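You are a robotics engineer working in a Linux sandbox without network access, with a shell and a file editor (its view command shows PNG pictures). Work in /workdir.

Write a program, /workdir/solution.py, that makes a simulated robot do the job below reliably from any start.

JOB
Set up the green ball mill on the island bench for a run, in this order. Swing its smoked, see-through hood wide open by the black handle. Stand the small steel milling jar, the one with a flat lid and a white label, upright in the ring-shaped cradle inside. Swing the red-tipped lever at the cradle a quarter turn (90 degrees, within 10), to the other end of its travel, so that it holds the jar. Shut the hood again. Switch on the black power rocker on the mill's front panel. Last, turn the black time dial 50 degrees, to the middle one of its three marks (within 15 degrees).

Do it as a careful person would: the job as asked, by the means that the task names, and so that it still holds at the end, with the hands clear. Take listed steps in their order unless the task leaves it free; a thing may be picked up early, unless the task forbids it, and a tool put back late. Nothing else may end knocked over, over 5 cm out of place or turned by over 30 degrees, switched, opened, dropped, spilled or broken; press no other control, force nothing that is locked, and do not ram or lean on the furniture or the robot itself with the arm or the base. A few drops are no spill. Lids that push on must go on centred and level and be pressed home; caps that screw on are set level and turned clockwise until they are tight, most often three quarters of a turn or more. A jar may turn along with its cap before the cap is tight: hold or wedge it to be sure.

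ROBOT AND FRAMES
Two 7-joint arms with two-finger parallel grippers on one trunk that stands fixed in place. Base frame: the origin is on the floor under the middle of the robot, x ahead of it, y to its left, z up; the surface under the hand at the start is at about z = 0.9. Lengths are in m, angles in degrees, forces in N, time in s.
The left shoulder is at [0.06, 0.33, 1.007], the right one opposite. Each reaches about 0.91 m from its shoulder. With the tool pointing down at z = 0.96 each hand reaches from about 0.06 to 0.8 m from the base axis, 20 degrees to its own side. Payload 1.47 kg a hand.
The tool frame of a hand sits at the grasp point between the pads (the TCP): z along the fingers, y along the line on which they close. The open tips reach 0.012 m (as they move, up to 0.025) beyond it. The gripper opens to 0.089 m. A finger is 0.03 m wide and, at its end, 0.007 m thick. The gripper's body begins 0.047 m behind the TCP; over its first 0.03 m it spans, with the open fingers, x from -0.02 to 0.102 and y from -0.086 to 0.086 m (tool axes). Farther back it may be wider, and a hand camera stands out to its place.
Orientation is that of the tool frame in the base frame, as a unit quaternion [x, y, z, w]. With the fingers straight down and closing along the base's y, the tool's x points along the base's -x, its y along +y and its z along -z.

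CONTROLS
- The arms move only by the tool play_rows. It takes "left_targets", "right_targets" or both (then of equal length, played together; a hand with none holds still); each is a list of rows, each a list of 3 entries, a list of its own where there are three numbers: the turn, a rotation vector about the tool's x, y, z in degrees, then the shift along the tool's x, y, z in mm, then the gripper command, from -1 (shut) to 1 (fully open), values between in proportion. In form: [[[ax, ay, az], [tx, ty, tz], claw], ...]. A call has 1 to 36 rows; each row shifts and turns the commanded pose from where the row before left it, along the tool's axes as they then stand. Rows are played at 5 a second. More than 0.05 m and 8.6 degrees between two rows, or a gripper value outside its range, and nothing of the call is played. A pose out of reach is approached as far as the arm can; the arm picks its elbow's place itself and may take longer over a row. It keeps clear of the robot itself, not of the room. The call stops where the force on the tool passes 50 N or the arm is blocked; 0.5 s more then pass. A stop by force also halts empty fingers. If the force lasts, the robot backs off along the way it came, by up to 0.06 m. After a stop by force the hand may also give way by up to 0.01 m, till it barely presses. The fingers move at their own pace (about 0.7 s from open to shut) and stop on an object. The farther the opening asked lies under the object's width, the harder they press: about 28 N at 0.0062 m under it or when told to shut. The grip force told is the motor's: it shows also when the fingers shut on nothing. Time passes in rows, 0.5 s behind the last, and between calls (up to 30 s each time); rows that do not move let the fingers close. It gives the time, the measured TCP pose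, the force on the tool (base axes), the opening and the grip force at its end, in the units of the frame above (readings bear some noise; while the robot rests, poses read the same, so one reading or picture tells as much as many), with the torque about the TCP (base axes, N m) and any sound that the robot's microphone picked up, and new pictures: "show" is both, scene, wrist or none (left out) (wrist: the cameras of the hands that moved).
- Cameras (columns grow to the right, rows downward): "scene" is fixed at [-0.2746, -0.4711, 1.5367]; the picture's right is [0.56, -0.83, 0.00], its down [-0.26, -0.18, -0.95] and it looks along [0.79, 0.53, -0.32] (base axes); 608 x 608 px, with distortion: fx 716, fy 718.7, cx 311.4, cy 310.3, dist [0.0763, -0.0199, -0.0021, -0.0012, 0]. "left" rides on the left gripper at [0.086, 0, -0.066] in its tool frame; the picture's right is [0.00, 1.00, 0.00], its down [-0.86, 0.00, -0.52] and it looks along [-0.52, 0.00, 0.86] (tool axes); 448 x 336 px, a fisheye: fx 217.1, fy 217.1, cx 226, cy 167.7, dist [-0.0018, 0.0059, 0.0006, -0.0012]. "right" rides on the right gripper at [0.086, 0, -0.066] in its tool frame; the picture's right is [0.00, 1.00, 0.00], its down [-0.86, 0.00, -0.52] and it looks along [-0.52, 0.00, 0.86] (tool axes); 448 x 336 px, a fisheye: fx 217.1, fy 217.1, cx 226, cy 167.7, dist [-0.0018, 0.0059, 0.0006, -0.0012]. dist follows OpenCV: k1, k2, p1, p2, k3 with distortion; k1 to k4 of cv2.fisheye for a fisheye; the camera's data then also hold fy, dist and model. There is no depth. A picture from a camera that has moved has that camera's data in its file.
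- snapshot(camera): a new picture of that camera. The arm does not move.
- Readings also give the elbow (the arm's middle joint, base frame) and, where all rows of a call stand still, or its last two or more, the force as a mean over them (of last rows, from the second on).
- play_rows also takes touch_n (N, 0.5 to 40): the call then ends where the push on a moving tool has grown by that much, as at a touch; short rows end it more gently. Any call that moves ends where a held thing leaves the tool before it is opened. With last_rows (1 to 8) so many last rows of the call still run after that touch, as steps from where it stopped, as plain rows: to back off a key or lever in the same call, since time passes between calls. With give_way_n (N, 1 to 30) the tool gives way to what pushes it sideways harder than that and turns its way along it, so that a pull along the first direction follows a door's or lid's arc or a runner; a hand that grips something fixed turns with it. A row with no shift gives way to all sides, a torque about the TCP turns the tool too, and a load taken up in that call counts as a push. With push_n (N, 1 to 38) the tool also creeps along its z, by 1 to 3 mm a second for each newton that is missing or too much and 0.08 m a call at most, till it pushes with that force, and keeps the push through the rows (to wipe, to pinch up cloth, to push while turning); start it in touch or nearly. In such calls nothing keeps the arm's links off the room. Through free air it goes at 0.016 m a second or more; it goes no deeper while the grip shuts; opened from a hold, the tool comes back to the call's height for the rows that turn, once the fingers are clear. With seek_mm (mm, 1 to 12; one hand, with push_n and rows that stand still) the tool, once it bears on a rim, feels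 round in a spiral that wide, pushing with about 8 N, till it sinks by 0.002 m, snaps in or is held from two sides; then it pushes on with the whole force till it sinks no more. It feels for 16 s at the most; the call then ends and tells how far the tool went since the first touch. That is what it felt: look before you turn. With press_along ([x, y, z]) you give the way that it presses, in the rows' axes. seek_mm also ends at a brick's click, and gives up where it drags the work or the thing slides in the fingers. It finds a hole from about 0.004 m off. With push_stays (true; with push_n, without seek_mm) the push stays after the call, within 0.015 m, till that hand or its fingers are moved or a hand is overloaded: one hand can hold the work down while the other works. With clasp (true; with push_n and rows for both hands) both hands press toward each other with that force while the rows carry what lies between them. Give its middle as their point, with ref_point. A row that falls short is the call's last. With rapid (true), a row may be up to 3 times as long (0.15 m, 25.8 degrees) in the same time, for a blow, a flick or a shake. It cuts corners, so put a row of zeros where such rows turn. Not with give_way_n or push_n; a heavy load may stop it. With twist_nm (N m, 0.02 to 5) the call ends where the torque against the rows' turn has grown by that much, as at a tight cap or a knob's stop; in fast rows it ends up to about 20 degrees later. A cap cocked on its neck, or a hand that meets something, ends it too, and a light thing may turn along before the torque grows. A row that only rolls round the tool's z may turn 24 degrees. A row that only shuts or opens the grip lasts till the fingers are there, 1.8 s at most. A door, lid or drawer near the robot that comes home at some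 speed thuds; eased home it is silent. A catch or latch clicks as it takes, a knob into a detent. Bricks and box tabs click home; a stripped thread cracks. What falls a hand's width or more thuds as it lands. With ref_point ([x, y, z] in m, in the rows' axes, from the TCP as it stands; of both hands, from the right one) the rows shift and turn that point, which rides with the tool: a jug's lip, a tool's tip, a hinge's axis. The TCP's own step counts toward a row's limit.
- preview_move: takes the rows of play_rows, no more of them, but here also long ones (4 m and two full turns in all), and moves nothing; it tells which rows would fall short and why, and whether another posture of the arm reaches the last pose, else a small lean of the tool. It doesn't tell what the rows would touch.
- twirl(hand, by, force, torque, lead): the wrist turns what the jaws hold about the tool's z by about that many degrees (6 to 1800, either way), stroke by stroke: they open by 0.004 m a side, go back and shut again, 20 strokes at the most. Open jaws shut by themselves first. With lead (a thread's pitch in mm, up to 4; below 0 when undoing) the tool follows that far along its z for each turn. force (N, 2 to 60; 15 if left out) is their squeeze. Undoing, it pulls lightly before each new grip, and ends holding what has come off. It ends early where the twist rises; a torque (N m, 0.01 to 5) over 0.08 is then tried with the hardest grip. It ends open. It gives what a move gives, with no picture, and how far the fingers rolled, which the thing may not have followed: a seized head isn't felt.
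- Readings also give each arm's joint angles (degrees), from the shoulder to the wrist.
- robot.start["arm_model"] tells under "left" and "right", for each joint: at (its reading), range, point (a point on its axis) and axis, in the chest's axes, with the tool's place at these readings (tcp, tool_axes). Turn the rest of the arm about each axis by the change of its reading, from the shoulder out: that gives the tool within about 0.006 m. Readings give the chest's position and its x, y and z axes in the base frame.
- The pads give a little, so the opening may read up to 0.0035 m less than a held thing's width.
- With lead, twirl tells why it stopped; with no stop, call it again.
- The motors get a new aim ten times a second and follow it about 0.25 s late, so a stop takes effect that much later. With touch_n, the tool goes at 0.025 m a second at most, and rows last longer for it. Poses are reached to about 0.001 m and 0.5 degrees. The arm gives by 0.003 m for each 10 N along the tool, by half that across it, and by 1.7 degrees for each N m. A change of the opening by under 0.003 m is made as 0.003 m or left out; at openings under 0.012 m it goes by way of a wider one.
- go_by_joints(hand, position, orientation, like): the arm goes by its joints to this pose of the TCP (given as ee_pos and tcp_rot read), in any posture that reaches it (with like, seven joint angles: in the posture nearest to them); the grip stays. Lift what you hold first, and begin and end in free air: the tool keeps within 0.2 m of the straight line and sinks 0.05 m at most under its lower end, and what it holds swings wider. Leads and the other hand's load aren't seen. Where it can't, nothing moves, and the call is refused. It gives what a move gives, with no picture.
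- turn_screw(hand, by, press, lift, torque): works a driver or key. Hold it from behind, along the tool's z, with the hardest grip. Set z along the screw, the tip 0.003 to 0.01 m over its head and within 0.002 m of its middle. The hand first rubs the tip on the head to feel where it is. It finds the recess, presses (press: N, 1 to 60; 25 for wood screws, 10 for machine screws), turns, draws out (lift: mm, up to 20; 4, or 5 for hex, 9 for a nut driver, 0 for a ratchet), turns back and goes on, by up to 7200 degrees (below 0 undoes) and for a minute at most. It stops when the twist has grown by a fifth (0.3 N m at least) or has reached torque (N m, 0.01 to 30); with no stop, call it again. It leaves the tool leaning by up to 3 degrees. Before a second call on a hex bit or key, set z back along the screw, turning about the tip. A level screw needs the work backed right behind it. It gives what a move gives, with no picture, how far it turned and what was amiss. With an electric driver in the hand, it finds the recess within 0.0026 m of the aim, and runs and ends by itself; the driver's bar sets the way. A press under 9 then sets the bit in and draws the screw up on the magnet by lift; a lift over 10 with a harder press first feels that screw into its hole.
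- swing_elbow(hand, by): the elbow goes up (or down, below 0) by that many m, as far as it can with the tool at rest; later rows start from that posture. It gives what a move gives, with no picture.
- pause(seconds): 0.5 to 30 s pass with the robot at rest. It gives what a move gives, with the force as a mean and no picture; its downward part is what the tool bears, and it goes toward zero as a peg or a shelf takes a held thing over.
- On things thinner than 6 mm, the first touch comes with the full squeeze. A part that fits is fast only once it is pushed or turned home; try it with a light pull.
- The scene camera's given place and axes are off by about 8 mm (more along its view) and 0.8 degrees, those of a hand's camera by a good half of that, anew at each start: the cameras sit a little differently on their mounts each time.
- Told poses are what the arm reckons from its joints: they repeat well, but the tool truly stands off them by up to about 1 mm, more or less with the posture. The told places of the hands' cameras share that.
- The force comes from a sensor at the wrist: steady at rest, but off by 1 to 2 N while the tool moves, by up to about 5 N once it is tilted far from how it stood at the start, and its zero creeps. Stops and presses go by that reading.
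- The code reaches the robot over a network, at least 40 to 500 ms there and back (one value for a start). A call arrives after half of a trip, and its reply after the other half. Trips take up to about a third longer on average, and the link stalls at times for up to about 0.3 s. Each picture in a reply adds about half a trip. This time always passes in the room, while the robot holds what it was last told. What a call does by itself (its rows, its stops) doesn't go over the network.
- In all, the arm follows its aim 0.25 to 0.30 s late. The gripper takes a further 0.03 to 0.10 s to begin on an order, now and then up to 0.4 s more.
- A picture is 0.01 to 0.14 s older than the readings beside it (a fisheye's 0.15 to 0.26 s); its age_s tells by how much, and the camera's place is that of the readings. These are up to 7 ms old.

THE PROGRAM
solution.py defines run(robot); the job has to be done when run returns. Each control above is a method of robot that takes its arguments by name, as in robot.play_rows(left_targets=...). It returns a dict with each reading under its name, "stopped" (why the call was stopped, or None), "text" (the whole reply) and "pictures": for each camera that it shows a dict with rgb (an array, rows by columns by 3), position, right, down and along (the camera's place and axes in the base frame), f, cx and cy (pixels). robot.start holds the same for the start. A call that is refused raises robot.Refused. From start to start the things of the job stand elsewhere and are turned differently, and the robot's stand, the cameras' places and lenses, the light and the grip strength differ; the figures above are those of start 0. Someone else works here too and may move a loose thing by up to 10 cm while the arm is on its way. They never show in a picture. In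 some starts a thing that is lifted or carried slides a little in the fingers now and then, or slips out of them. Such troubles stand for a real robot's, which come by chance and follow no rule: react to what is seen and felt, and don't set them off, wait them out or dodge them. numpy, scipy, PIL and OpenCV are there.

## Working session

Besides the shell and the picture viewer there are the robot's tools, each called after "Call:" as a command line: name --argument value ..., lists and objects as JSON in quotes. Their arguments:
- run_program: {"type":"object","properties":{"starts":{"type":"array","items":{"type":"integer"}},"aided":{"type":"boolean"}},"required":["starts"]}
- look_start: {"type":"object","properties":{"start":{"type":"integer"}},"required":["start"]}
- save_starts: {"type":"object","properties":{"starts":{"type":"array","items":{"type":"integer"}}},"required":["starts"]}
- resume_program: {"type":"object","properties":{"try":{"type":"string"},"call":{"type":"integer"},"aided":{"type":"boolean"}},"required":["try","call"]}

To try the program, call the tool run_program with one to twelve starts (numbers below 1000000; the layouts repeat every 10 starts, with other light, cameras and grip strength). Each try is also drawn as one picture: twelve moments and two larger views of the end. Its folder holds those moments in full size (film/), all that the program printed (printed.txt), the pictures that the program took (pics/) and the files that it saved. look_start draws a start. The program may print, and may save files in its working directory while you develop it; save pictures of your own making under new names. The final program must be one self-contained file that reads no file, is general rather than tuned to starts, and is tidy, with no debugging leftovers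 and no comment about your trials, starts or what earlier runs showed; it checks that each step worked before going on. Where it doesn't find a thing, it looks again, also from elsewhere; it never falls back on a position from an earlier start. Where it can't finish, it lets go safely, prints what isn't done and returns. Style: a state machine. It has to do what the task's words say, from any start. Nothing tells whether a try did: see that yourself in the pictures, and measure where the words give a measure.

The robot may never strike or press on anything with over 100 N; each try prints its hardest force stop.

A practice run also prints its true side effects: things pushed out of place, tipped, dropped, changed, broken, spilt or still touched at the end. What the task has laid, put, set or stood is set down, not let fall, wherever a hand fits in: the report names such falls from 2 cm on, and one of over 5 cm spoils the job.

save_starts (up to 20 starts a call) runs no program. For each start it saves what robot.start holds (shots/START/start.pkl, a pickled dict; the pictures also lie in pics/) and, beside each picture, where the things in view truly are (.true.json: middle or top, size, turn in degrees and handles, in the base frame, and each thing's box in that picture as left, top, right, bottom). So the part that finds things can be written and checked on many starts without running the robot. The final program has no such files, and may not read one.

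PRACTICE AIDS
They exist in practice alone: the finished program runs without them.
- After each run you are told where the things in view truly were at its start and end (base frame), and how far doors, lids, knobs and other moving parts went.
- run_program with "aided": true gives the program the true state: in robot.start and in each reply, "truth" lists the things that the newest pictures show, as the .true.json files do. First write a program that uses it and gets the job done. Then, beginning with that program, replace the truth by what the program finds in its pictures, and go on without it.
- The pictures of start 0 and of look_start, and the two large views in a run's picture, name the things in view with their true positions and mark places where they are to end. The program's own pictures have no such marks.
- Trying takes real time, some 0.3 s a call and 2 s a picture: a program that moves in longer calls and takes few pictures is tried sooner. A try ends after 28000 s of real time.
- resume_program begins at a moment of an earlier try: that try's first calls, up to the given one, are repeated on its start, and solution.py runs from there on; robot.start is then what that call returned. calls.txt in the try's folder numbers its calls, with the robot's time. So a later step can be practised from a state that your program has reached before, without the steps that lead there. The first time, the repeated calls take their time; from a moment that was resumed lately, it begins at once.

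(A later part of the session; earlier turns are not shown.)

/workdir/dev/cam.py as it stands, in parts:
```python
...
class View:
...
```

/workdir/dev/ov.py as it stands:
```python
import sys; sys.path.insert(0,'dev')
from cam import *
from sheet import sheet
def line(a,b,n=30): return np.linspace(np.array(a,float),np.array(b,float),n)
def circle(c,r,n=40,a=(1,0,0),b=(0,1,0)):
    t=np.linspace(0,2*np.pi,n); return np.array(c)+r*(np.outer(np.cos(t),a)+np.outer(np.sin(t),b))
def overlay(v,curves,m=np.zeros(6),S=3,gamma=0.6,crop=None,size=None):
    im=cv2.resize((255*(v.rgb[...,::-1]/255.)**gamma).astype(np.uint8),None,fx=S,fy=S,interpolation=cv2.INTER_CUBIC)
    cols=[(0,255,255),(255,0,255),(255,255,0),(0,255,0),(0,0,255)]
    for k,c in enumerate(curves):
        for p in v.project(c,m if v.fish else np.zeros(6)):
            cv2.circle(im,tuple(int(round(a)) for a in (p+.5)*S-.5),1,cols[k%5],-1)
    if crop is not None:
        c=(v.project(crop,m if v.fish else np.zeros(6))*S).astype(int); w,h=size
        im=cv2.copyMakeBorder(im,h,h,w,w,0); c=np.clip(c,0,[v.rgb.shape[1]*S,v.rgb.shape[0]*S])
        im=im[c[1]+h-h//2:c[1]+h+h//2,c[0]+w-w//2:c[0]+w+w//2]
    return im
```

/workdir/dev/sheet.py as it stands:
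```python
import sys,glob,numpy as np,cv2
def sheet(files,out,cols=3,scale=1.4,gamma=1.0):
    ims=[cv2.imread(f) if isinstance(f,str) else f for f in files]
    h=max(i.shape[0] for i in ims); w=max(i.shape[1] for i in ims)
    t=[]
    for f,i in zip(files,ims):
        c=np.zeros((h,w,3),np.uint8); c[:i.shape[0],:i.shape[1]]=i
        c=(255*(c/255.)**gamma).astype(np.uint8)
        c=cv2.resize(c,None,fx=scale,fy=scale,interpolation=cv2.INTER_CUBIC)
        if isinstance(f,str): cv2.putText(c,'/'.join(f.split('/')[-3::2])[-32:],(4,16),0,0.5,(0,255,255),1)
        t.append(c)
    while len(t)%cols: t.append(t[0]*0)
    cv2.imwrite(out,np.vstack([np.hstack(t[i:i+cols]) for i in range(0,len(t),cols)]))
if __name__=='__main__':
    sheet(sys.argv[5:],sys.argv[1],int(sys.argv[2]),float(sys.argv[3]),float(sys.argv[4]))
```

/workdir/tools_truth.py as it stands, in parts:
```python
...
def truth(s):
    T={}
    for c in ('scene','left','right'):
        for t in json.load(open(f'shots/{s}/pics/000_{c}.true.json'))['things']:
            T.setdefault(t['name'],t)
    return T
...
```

View /workdir/v/a.png

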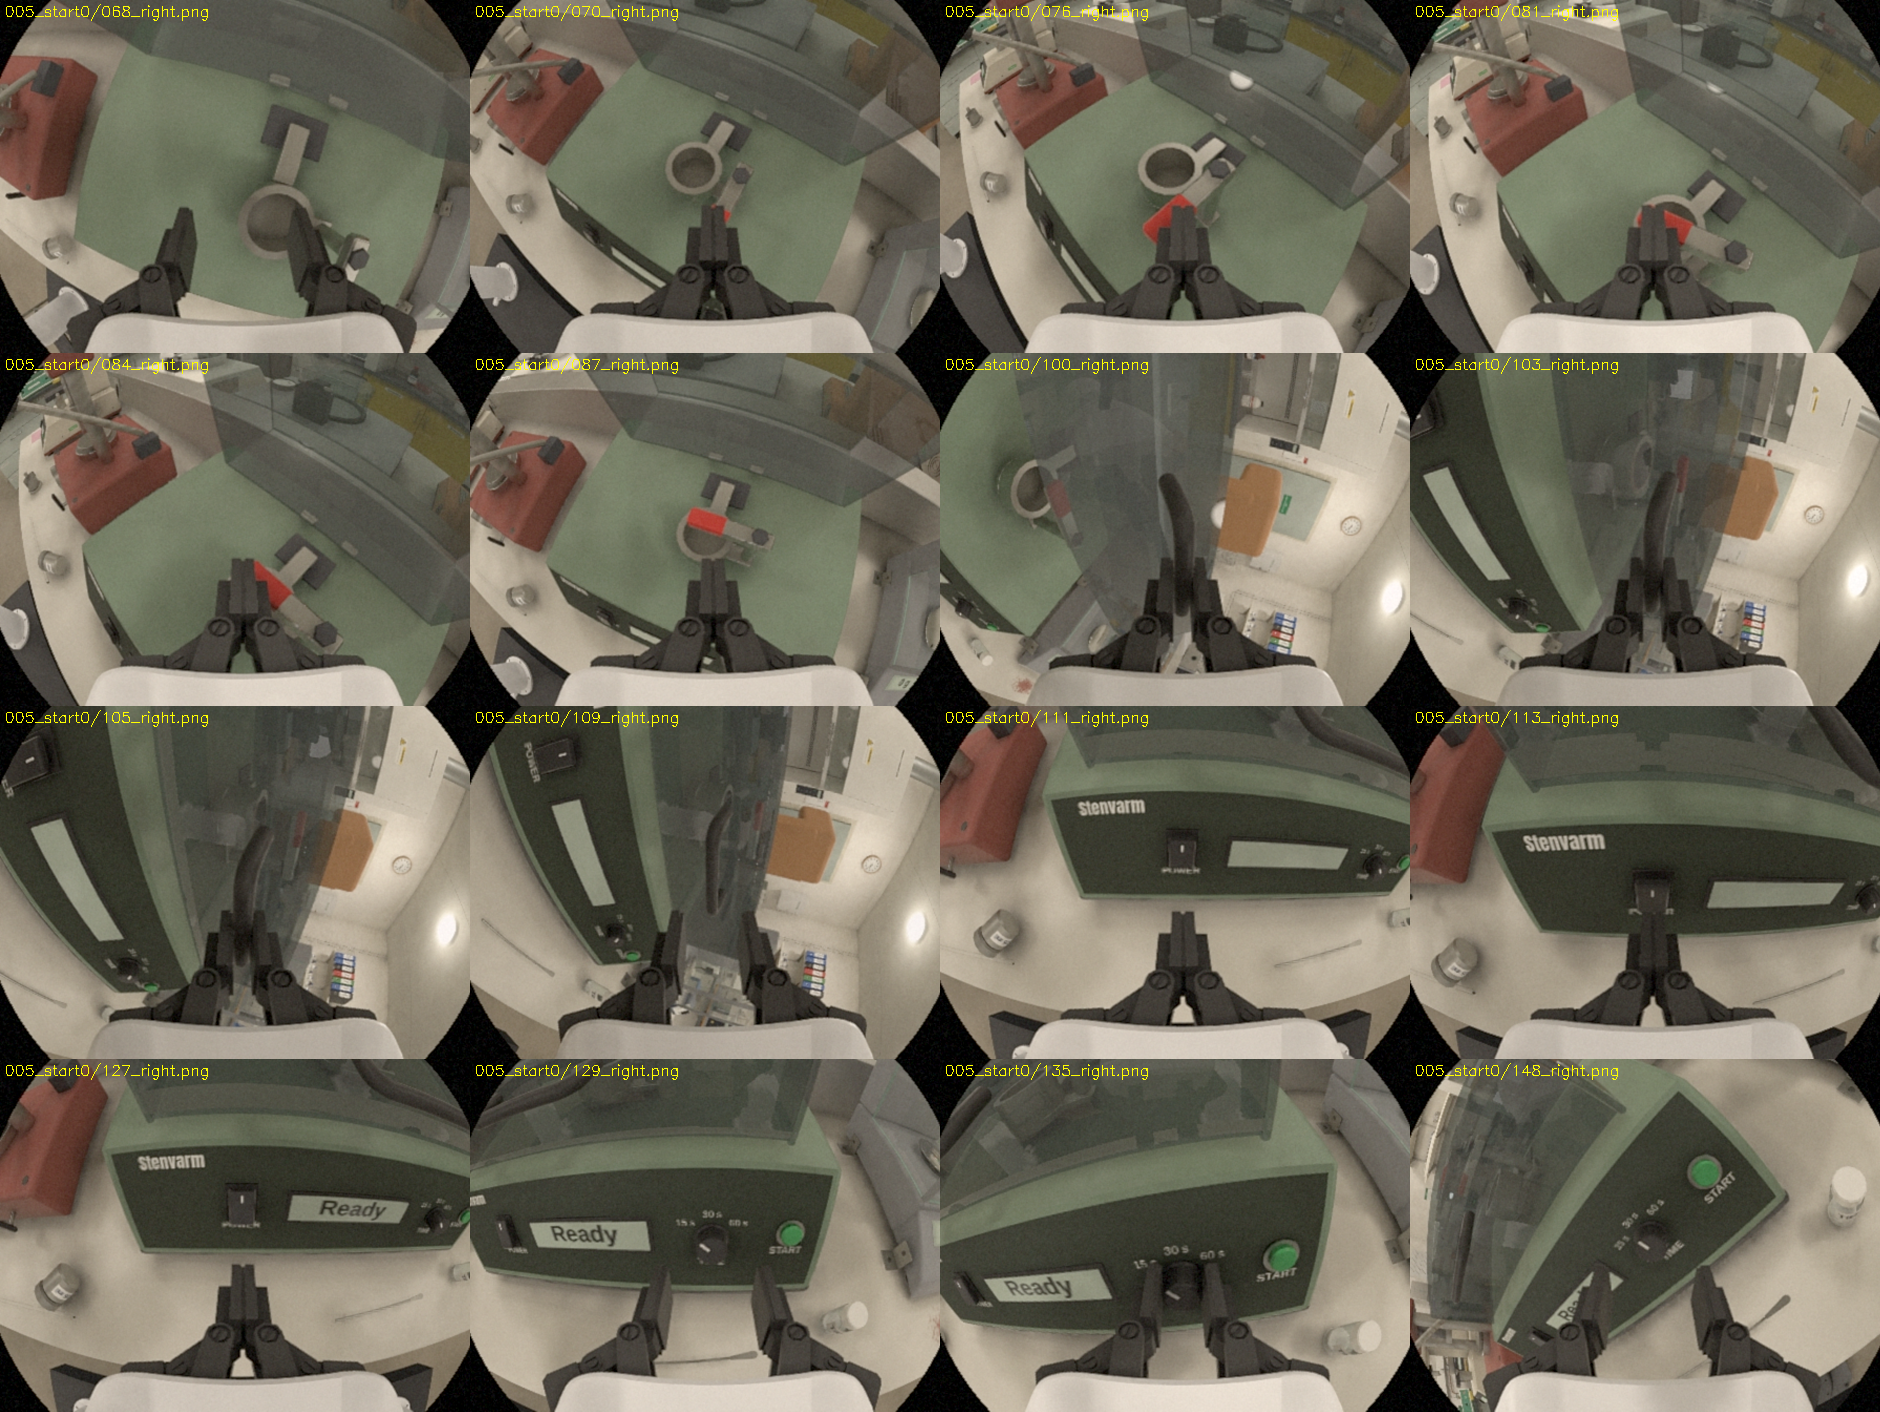

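```bash
cd /workdir; cat > dev/t2.py <<'E'
import sys; sys.path.insert(0,'dev')
from ov import *
m=np.array([-0.0024,0.0001,-0.0124,-0.0027,-0.001,-0.006])
P=np.array([0.722,-0.09,1.04])
L5=pickle.load(open('runs/005_start0/log.pkl','rb')); L4=pickle.load(open('runs/004_start0/log.pkl','rb')); L2=pickle.load(open('runs/002_start0/log.pkl','rb'))
J=np.array([0.424,0.217,0.9])
C=[circle(J+[0,0,0.058],0.022),circle(J+[0,0,0.046],0.022),circle(J,0.021)]
ims=[overlay(View(l['pic']),C,m,7,0.7,J+[0,0,0.03],(460,460)) for l in [L4[0],L4[1],L2[5]]]
ims.append(overlay(View(L2[-1]['pic']),[],m,8,0.7,J+[0,0,0.03],(460,460)))
for s in (3,4):
    d=pickle.load(open(f'shots/{s}/start.pkl','rb')); from tools_truth import truth
    ims.append(overlay(View(d['pictures']['scene']),[],m,8,0.7,np.array(truth(s)['milling jar']['centre']),(460,460)))
R=[l for l in L5 if l['tag']=='rocker']; 
ims+= [overlay(View(l['pic']),[],m,7,0.7,np.array([0.38,0.245,0.921]),(460,460)) for l in R[1:3]]
def pan(u,v,w):
    a=np.radians(31); return P+[-0.263,-u,-0.062]+v*np.array([np.sin(a),0,np.cos(a)])+w*np.array([-np.cos(a),0,np.sin(a)])
U=np.array([0,-1,0]);W=pan(0,1,0)-pan(0,0,0)
C=[circle(pan(0.11,0,0.022),0.012,24,U,W),circle(pan(0.11,0,0.002),0.012,24,U,W),np.r_[line(pan(-0.11,-0.009,0.011),pan(-0.09,-0.009,0.011),8),line(pan(-0.11,0.021,0.011),pan(-0.09,0.021,0.011),8),line(pan(-0.11,0.006,0.011),pan(-0.09,0.006,0.011),8)]]
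D=[l for l in L5 if l['tag']=='dial']
ims+=[overlay(View(l['pic']),C,m,7,0.5,pan(0.11,0,0.01),(460,460)) for l in [D[0],D[-1],L2[4],L2[8]]]
ims+=[overlay(View(l['pic']),C,m,7,0.5,pan(-0.1,0,0.01),(460,460)) for l in [R[1],R[2],L2[5],D[0]]]
sheet(ims,'v/a.png',4,1)
E
PYTHONPATH=. python3 dev/t2.py
```

```text
Traceback (most recent call last):
  File "/workdir/dev/t2.py", line 2, in <module>
    from ov import *
  File "/workdir/dev/ov.py", line 2, in <module>
    from cam import *
  File "/workdir/dev/cam.py", line 1, in <module>
    import numpy as np, cv2, pickle
ModuleNotFoundError: No module named 'cv2'
```

View /workdir/v/a.png

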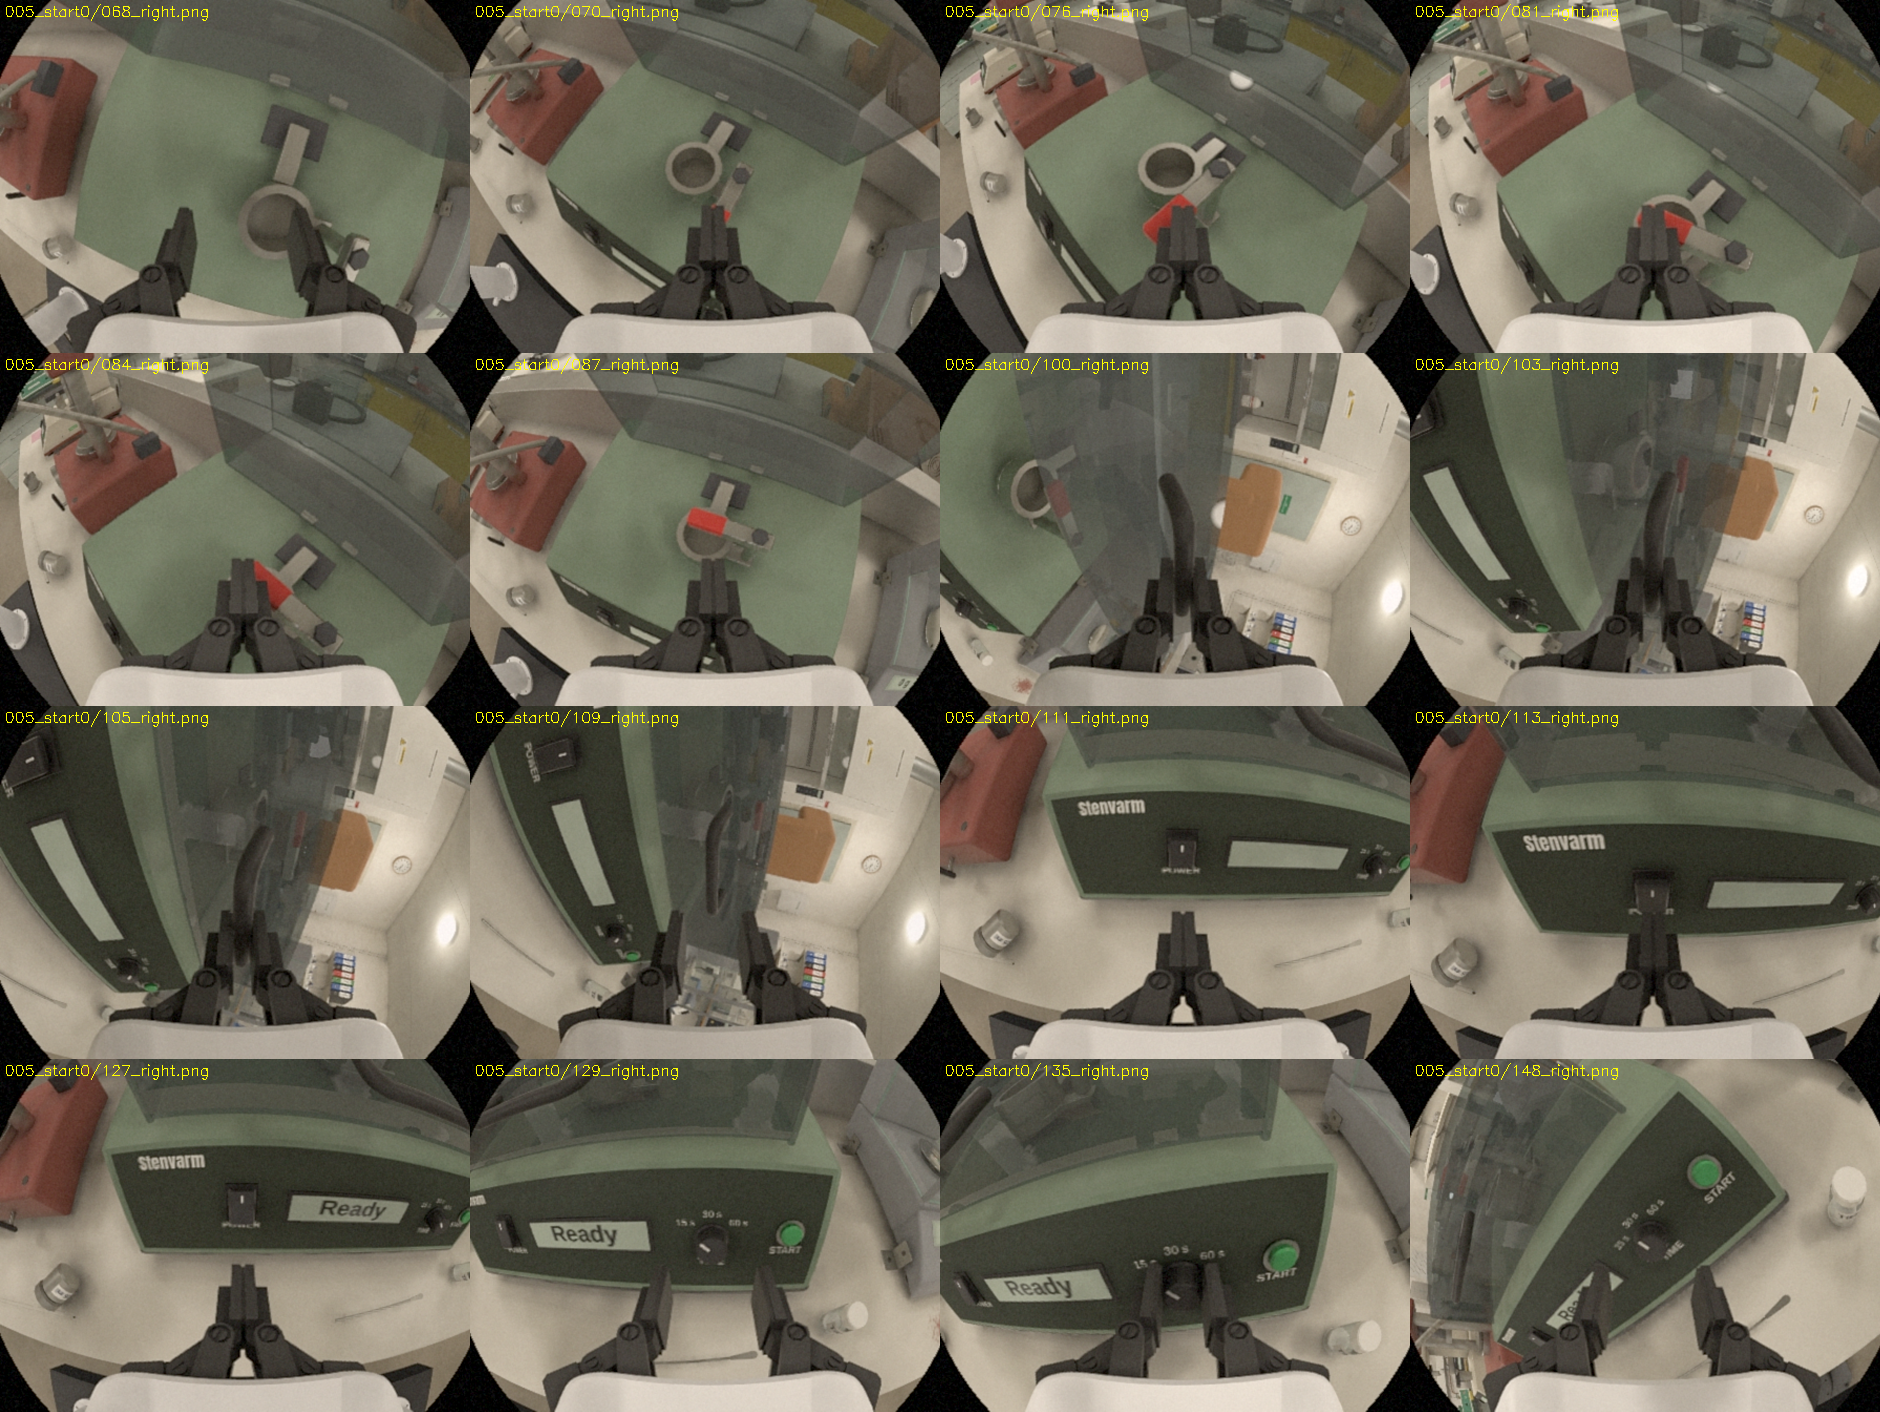

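```bash
cd /workdir && ls -la . dev runs && cat dev/lib0.py && cat dev/cam.py
```

```text
.:
total 44
drwxr-xr-x  8 agent agent 4096 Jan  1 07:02 .
drwxr-xr-x 22 root  root  4096 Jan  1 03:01 ..
drwxr-xr-x  2 agent agent 4096 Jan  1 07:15 dev
drwxr-xr-x  2 agent agent 4096 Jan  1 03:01 pics
drwxr-xr-x  6 agent agent 4096 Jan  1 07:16 runs
drwxr-xr-x 22 agent agent 4096 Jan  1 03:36 shots
-rw-r--r--  1 agent agent 6956 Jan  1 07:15 solution.py
drwxr-xr-x  3 agent agent 4096 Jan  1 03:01 start0
-rw-r--r--  1 agent agent  766 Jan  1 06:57 tools_truth.py
drwxr-xr-x  2 agent agent 4096 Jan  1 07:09 v

dev:
total 56
drwxr-xr-x 2 agent agent 4096 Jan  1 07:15 .
drwxr-xr-x 8 agent agent 4096 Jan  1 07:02 ..
-rw-r--r-- 1 agent agent 1986 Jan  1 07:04 cam.py
-rw-r--r-- 1 agent agent  895 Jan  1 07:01 e1.py
-rw-r--r-- 1 agent agent 1380 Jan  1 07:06 e2.py
-rw-r--r-- 1 agent agent 1190 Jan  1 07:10 e3.py
-rw-r--r-- 1 agent agent 2920 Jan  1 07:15 e4.py
-rw-r--r-- 1 agent agent 3269 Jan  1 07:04 fit0.py
-rw-r--r-- 1 agent agent 4036 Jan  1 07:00 lib0.py
-rw-r--r-- 1 agent agent 1010 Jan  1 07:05 ov.py
-rw-r--r-- 1 agent agent  819 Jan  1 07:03 sheet.py
-rw-r--r-- 1 agent agent 2155 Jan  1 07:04 t1.py
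-rw-r--r-- 1 agent agent 1639 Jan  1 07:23 t2.py
-rw-r--r-- 1 agent agent  643 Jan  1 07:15 t3.py

runs:
total 24
drwxr-xr-x 6 agent agent 4096 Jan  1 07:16 .
drwxr-xr-x 8 agent agent 4096 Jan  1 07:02 ..
drwxr-xr-x 4 agent agent 4096 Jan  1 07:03 002_start0
drwxr-xr-x 4 agent agent 4096 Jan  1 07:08 003_start0
drwxr-xr-x 4 agent agent 4096 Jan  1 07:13 004_start0
drwxr-xr-x 4 agent agent 4096 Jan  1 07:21 005_start0
import numpy as np, cv2, pickle, time
from scipy.spatial.transform import Rotation as Rot
np.set_printoptions(precision=4, suppress=True, linewidth=160)

def unit(v):
    v=np.asarray(v,float); return v/np.linalg.norm(v)
def rot(axis,deg):
    return Rot.from_rotvec(unit(axis)*np.radians(deg)).as_matrix()
def aim(pitch,yaw=0.,roll=0.):
    """tool z pitched down from +x, yawed; roll 0: camera on top"""
    base=np.array([[0,0,1.],[0,-1,0],[1,0,0]])
    return rot([0,0,1],yaw)@rot([0,1,0],pitch)@base@rot([0,0,1],roll)

class Chain:
    def __init__(s,model,chest):
        s.at=np.array(model['at']); s.rng=np.array(model['range']); s.pt=np.array(model['point'])+chest
        s.ax=np.array([unit(a) for a in model['axis']]); s.tcp=np.array(model['tcp'])+chest
        s.R0=Rot.from_matrix(np.array(model['tool_axes']).T).as_matrix()
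    def fk(s,q):
        R=np.eye(3); t=np.zeros(3); P=[];A=[]
        Rs=Rot.from_rotvec(s.ax*np.radians(q-s.at)[:,None]).as_matrix()
        for i in range(7):
            P.append(R@s.pt[i]+t); A.append(R@s.ax[i])
            t=t+R@(s.pt[i]-Rs[i]@s.pt[i]); R=R@Rs[i]
        return R@s.tcp+t,R@s.R0,np.array(P),np.array(A)
    def ik(s,p,R,q0,n=100,margin=3):
        q=np.array(q0,float)
        for _ in range(n):
            pp,RR,P,A=s.fk(q)
            e=np.r_[p-pp,0.3*Rot.from_matrix(R@RR.T).as_rotvec()]
            if np.linalg.norm(e)<3e-4: return q,True
            J=np.vstack([np.cross(A,pp-P).T,0.3*A.T])
            dq=np.degrees(J.T@np.linalg.solve(J@J.T+4e-4*np.eye(6),e))
            dq*=min(1,15/np.abs(dq).max())
            q=np.clip(q+dq,s.rng[:,0]+margin,s.rng[:,1]-margin)
        return q,False

class Bot:
    def __init__(s,robot):
        s.r=robot; s.last=robot.start; s.log=[]
        s.claw={h:(1. if s.last[h+'_width']>0.08 else -1. if s.last[h+'_grip_force']>5 else s.last[h+'_width']/0.089*2-1) for h in('left','right')}
    def pose(s,h):
        return np.array(s.last[h+'_ee_pos']),Rot.from_quat(s.last[h+'_tcp_rot']).as_matrix()
    def note(s,rep,h,tag=''):
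        s.last={**s.last,**rep}; s.last['pictures']=rep.get('pictures') or {}
        p,R=s.pose(h)
        print(tag,h,'t',rep.get('time_s'),'p',p,'z',R[:,2].round(3),'F',rep.get(h+'_wrist_force'),'T',rep.get(h+'_wrist_torque'),'w',rep.get(h+'_width'),'g',rep.get(h+'_grip_force'),'q',rep.get(h+'_joint angles'),'STOP' if rep.get('stopped') else '',rep.get('stopped') or '',rep.get('sound') or '')
        return rep
    def rows(s,h,way,step=0.03,turn=7.,claw=None):
        if claw is not None: s.claw[h]=claw
        p,R=s.pose(h); out=[]
        for p1,R1 in way:
            rv=Rot.from_matrix(R.T@R1).as_rotvec()
            n=max(1,int(np.ceil(max(np.linalg.norm(p1-p)/step,np.degrees(np.linalg.norm(rv))/turn))))
            d=(p1-p)/n; dR=Rot.from_rotvec(rv/n).as_matrix()
            for i in range(n):
                out.append([list(map(float,np.degrees(rv/n))),list(map(float,R.T@d*1000)),float(s.claw[h])]); R=R@dR
            p=p1
        return out
    def play(s,h,rows,tag='',**k):
        for i in range(0,len(rows),36):
            rep=s.note(s.r.play_rows(**{h+'_targets':rows[i:i+36]},**k),h,tag)
            if rep['stopped']: break
        return rep
    def move(s,h,p,R=None,step=0.03,turn=7.,claw=None,tag='move',**k):
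        if R is None: R=s.pose(h)[1]
        return s.play(h,s.rows(h,[(np.array(p,float),R)],step,turn,claw),tag,**k)
    def grip(s,h,c):
        s.claw[h]=c; return s.play(h,[[[0,0,0],[0,0,0],c]],'grip')
    def joints(s,h,p,R,like=None):
        k={} if like is None else {'like':[float(a) for a in like]}
        return s.note(s.r.go_by_joints(hand=h,position=list(map(float,p)),orientation=list(map(float,Rot.from_matrix(R).as_quat())),**k),h,'joints')
    def snap(s,c,tag=''):
        rep=s.r.snapshot(camera=c)
        s.log.append(dict(tag=tag,cam=c,pic=rep['pictures'][c],state={k:v for k,v in s.last.items() if k not in('pictures','arm_model')},truth=rep.get('truth')))
        pickle.dump(s.log,open('log.pkl','wb'))
        return rep
import numpy as np, cv2, pickle
from scipy.spatial.transform import Rotation as Rot
from scipy.optimize import least_squares
np.set_printoptions(precision=4, suppress=True, linewidth=160)
class View:
    def __init__(s,pic):
        s.rgb=np.asarray(pic['rgb']); s.pos=np.array(pic['position'],float)
        s.R=Rot.from_matrix(np.array([pic['right'],pic['down'],pic['along']],float).T).as_matrix()
        s.f=np.array([pic['f'],pic.get('fy',pic['f'])]); s.c=np.array([pic['cx'],pic['cy']]); s.k=np.array(pic['dist']); s.fish=pic['model']=='fisheye'
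    def frame(s,m):
        return s.pos+s.R@m[:3], s.R@Rot.from_rotvec(m[3:6]).as_matrix()
    def project(s,X,m=np.zeros(6)):
        p,R=s.frame(m); c=(np.asarray(X)-p)@R
        if s.fish:
            r=np.hypot(c[...,0],c[...,1])+1e-12; t=np.arctan2(r,c[...,2]); t2=t*t
            td=t*(1+t2*(s.k[0]+t2*(s.k[1]+t2*(s.k[2]+t2*s.k[3]))))
            return c[...,:2]*(td/r)[...,None]*s.f+s.c
        x=c[...,0]/c[...,2]; y=c[...,1]/c[...,2]; r2=x*x+y*y; k=s.k
        g=1+k[0]*r2+k[1]*r2*r2
        return np.stack([x*g+2*k[2]*x*y+k[3]*(r2+2*x*x),y*g+k[2]*(r2+2*y*y)+2*k[3]*x*y],-1)*s.f+s.c
    def ray(s,uv,m=np.zeros(6)):
        p,R=s.frame(m); d=(np.asarray(uv,float)-s.c)/s.f
        if s.fish:
            td=np.linalg.norm(d,axis=-1)+1e-12; t=td.copy()
            for _ in range(4):
                t2=t*t; t=td/(1+t2*(s.k[0]+t2*(s.k[1]+t2*(s.k[2]+t2*s.k[3]))))
            c=np.concatenate([d*(np.sin(t)/td)[...,None],np.cos(t)[...,None]],-1)
        else:
            x=d.copy()
            for _ in range(5):
                r2=(x*x).sum(-1); x=d/(1+s.k[0]*r2+s.k[1]*r2*r2)[...,None]
            c=np.concatenate([x,np.ones(x.shape[:-1]+(1,))],-1); c/=np.linalg.norm(c,axis=-1)[...,None]
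        return p,c@R.T
def tri(obs,m=np.zeros(6)):
    A=np.zeros((3,3));b=np.zeros(3)
    for v,uv in obs:
        p,d=v.ray(uv,m if v.fish else np.zeros(6)); M=np.eye(3)-np.outer(d,d); A+=M;b+=M@p
    return np.linalg.solve(A,b)
```

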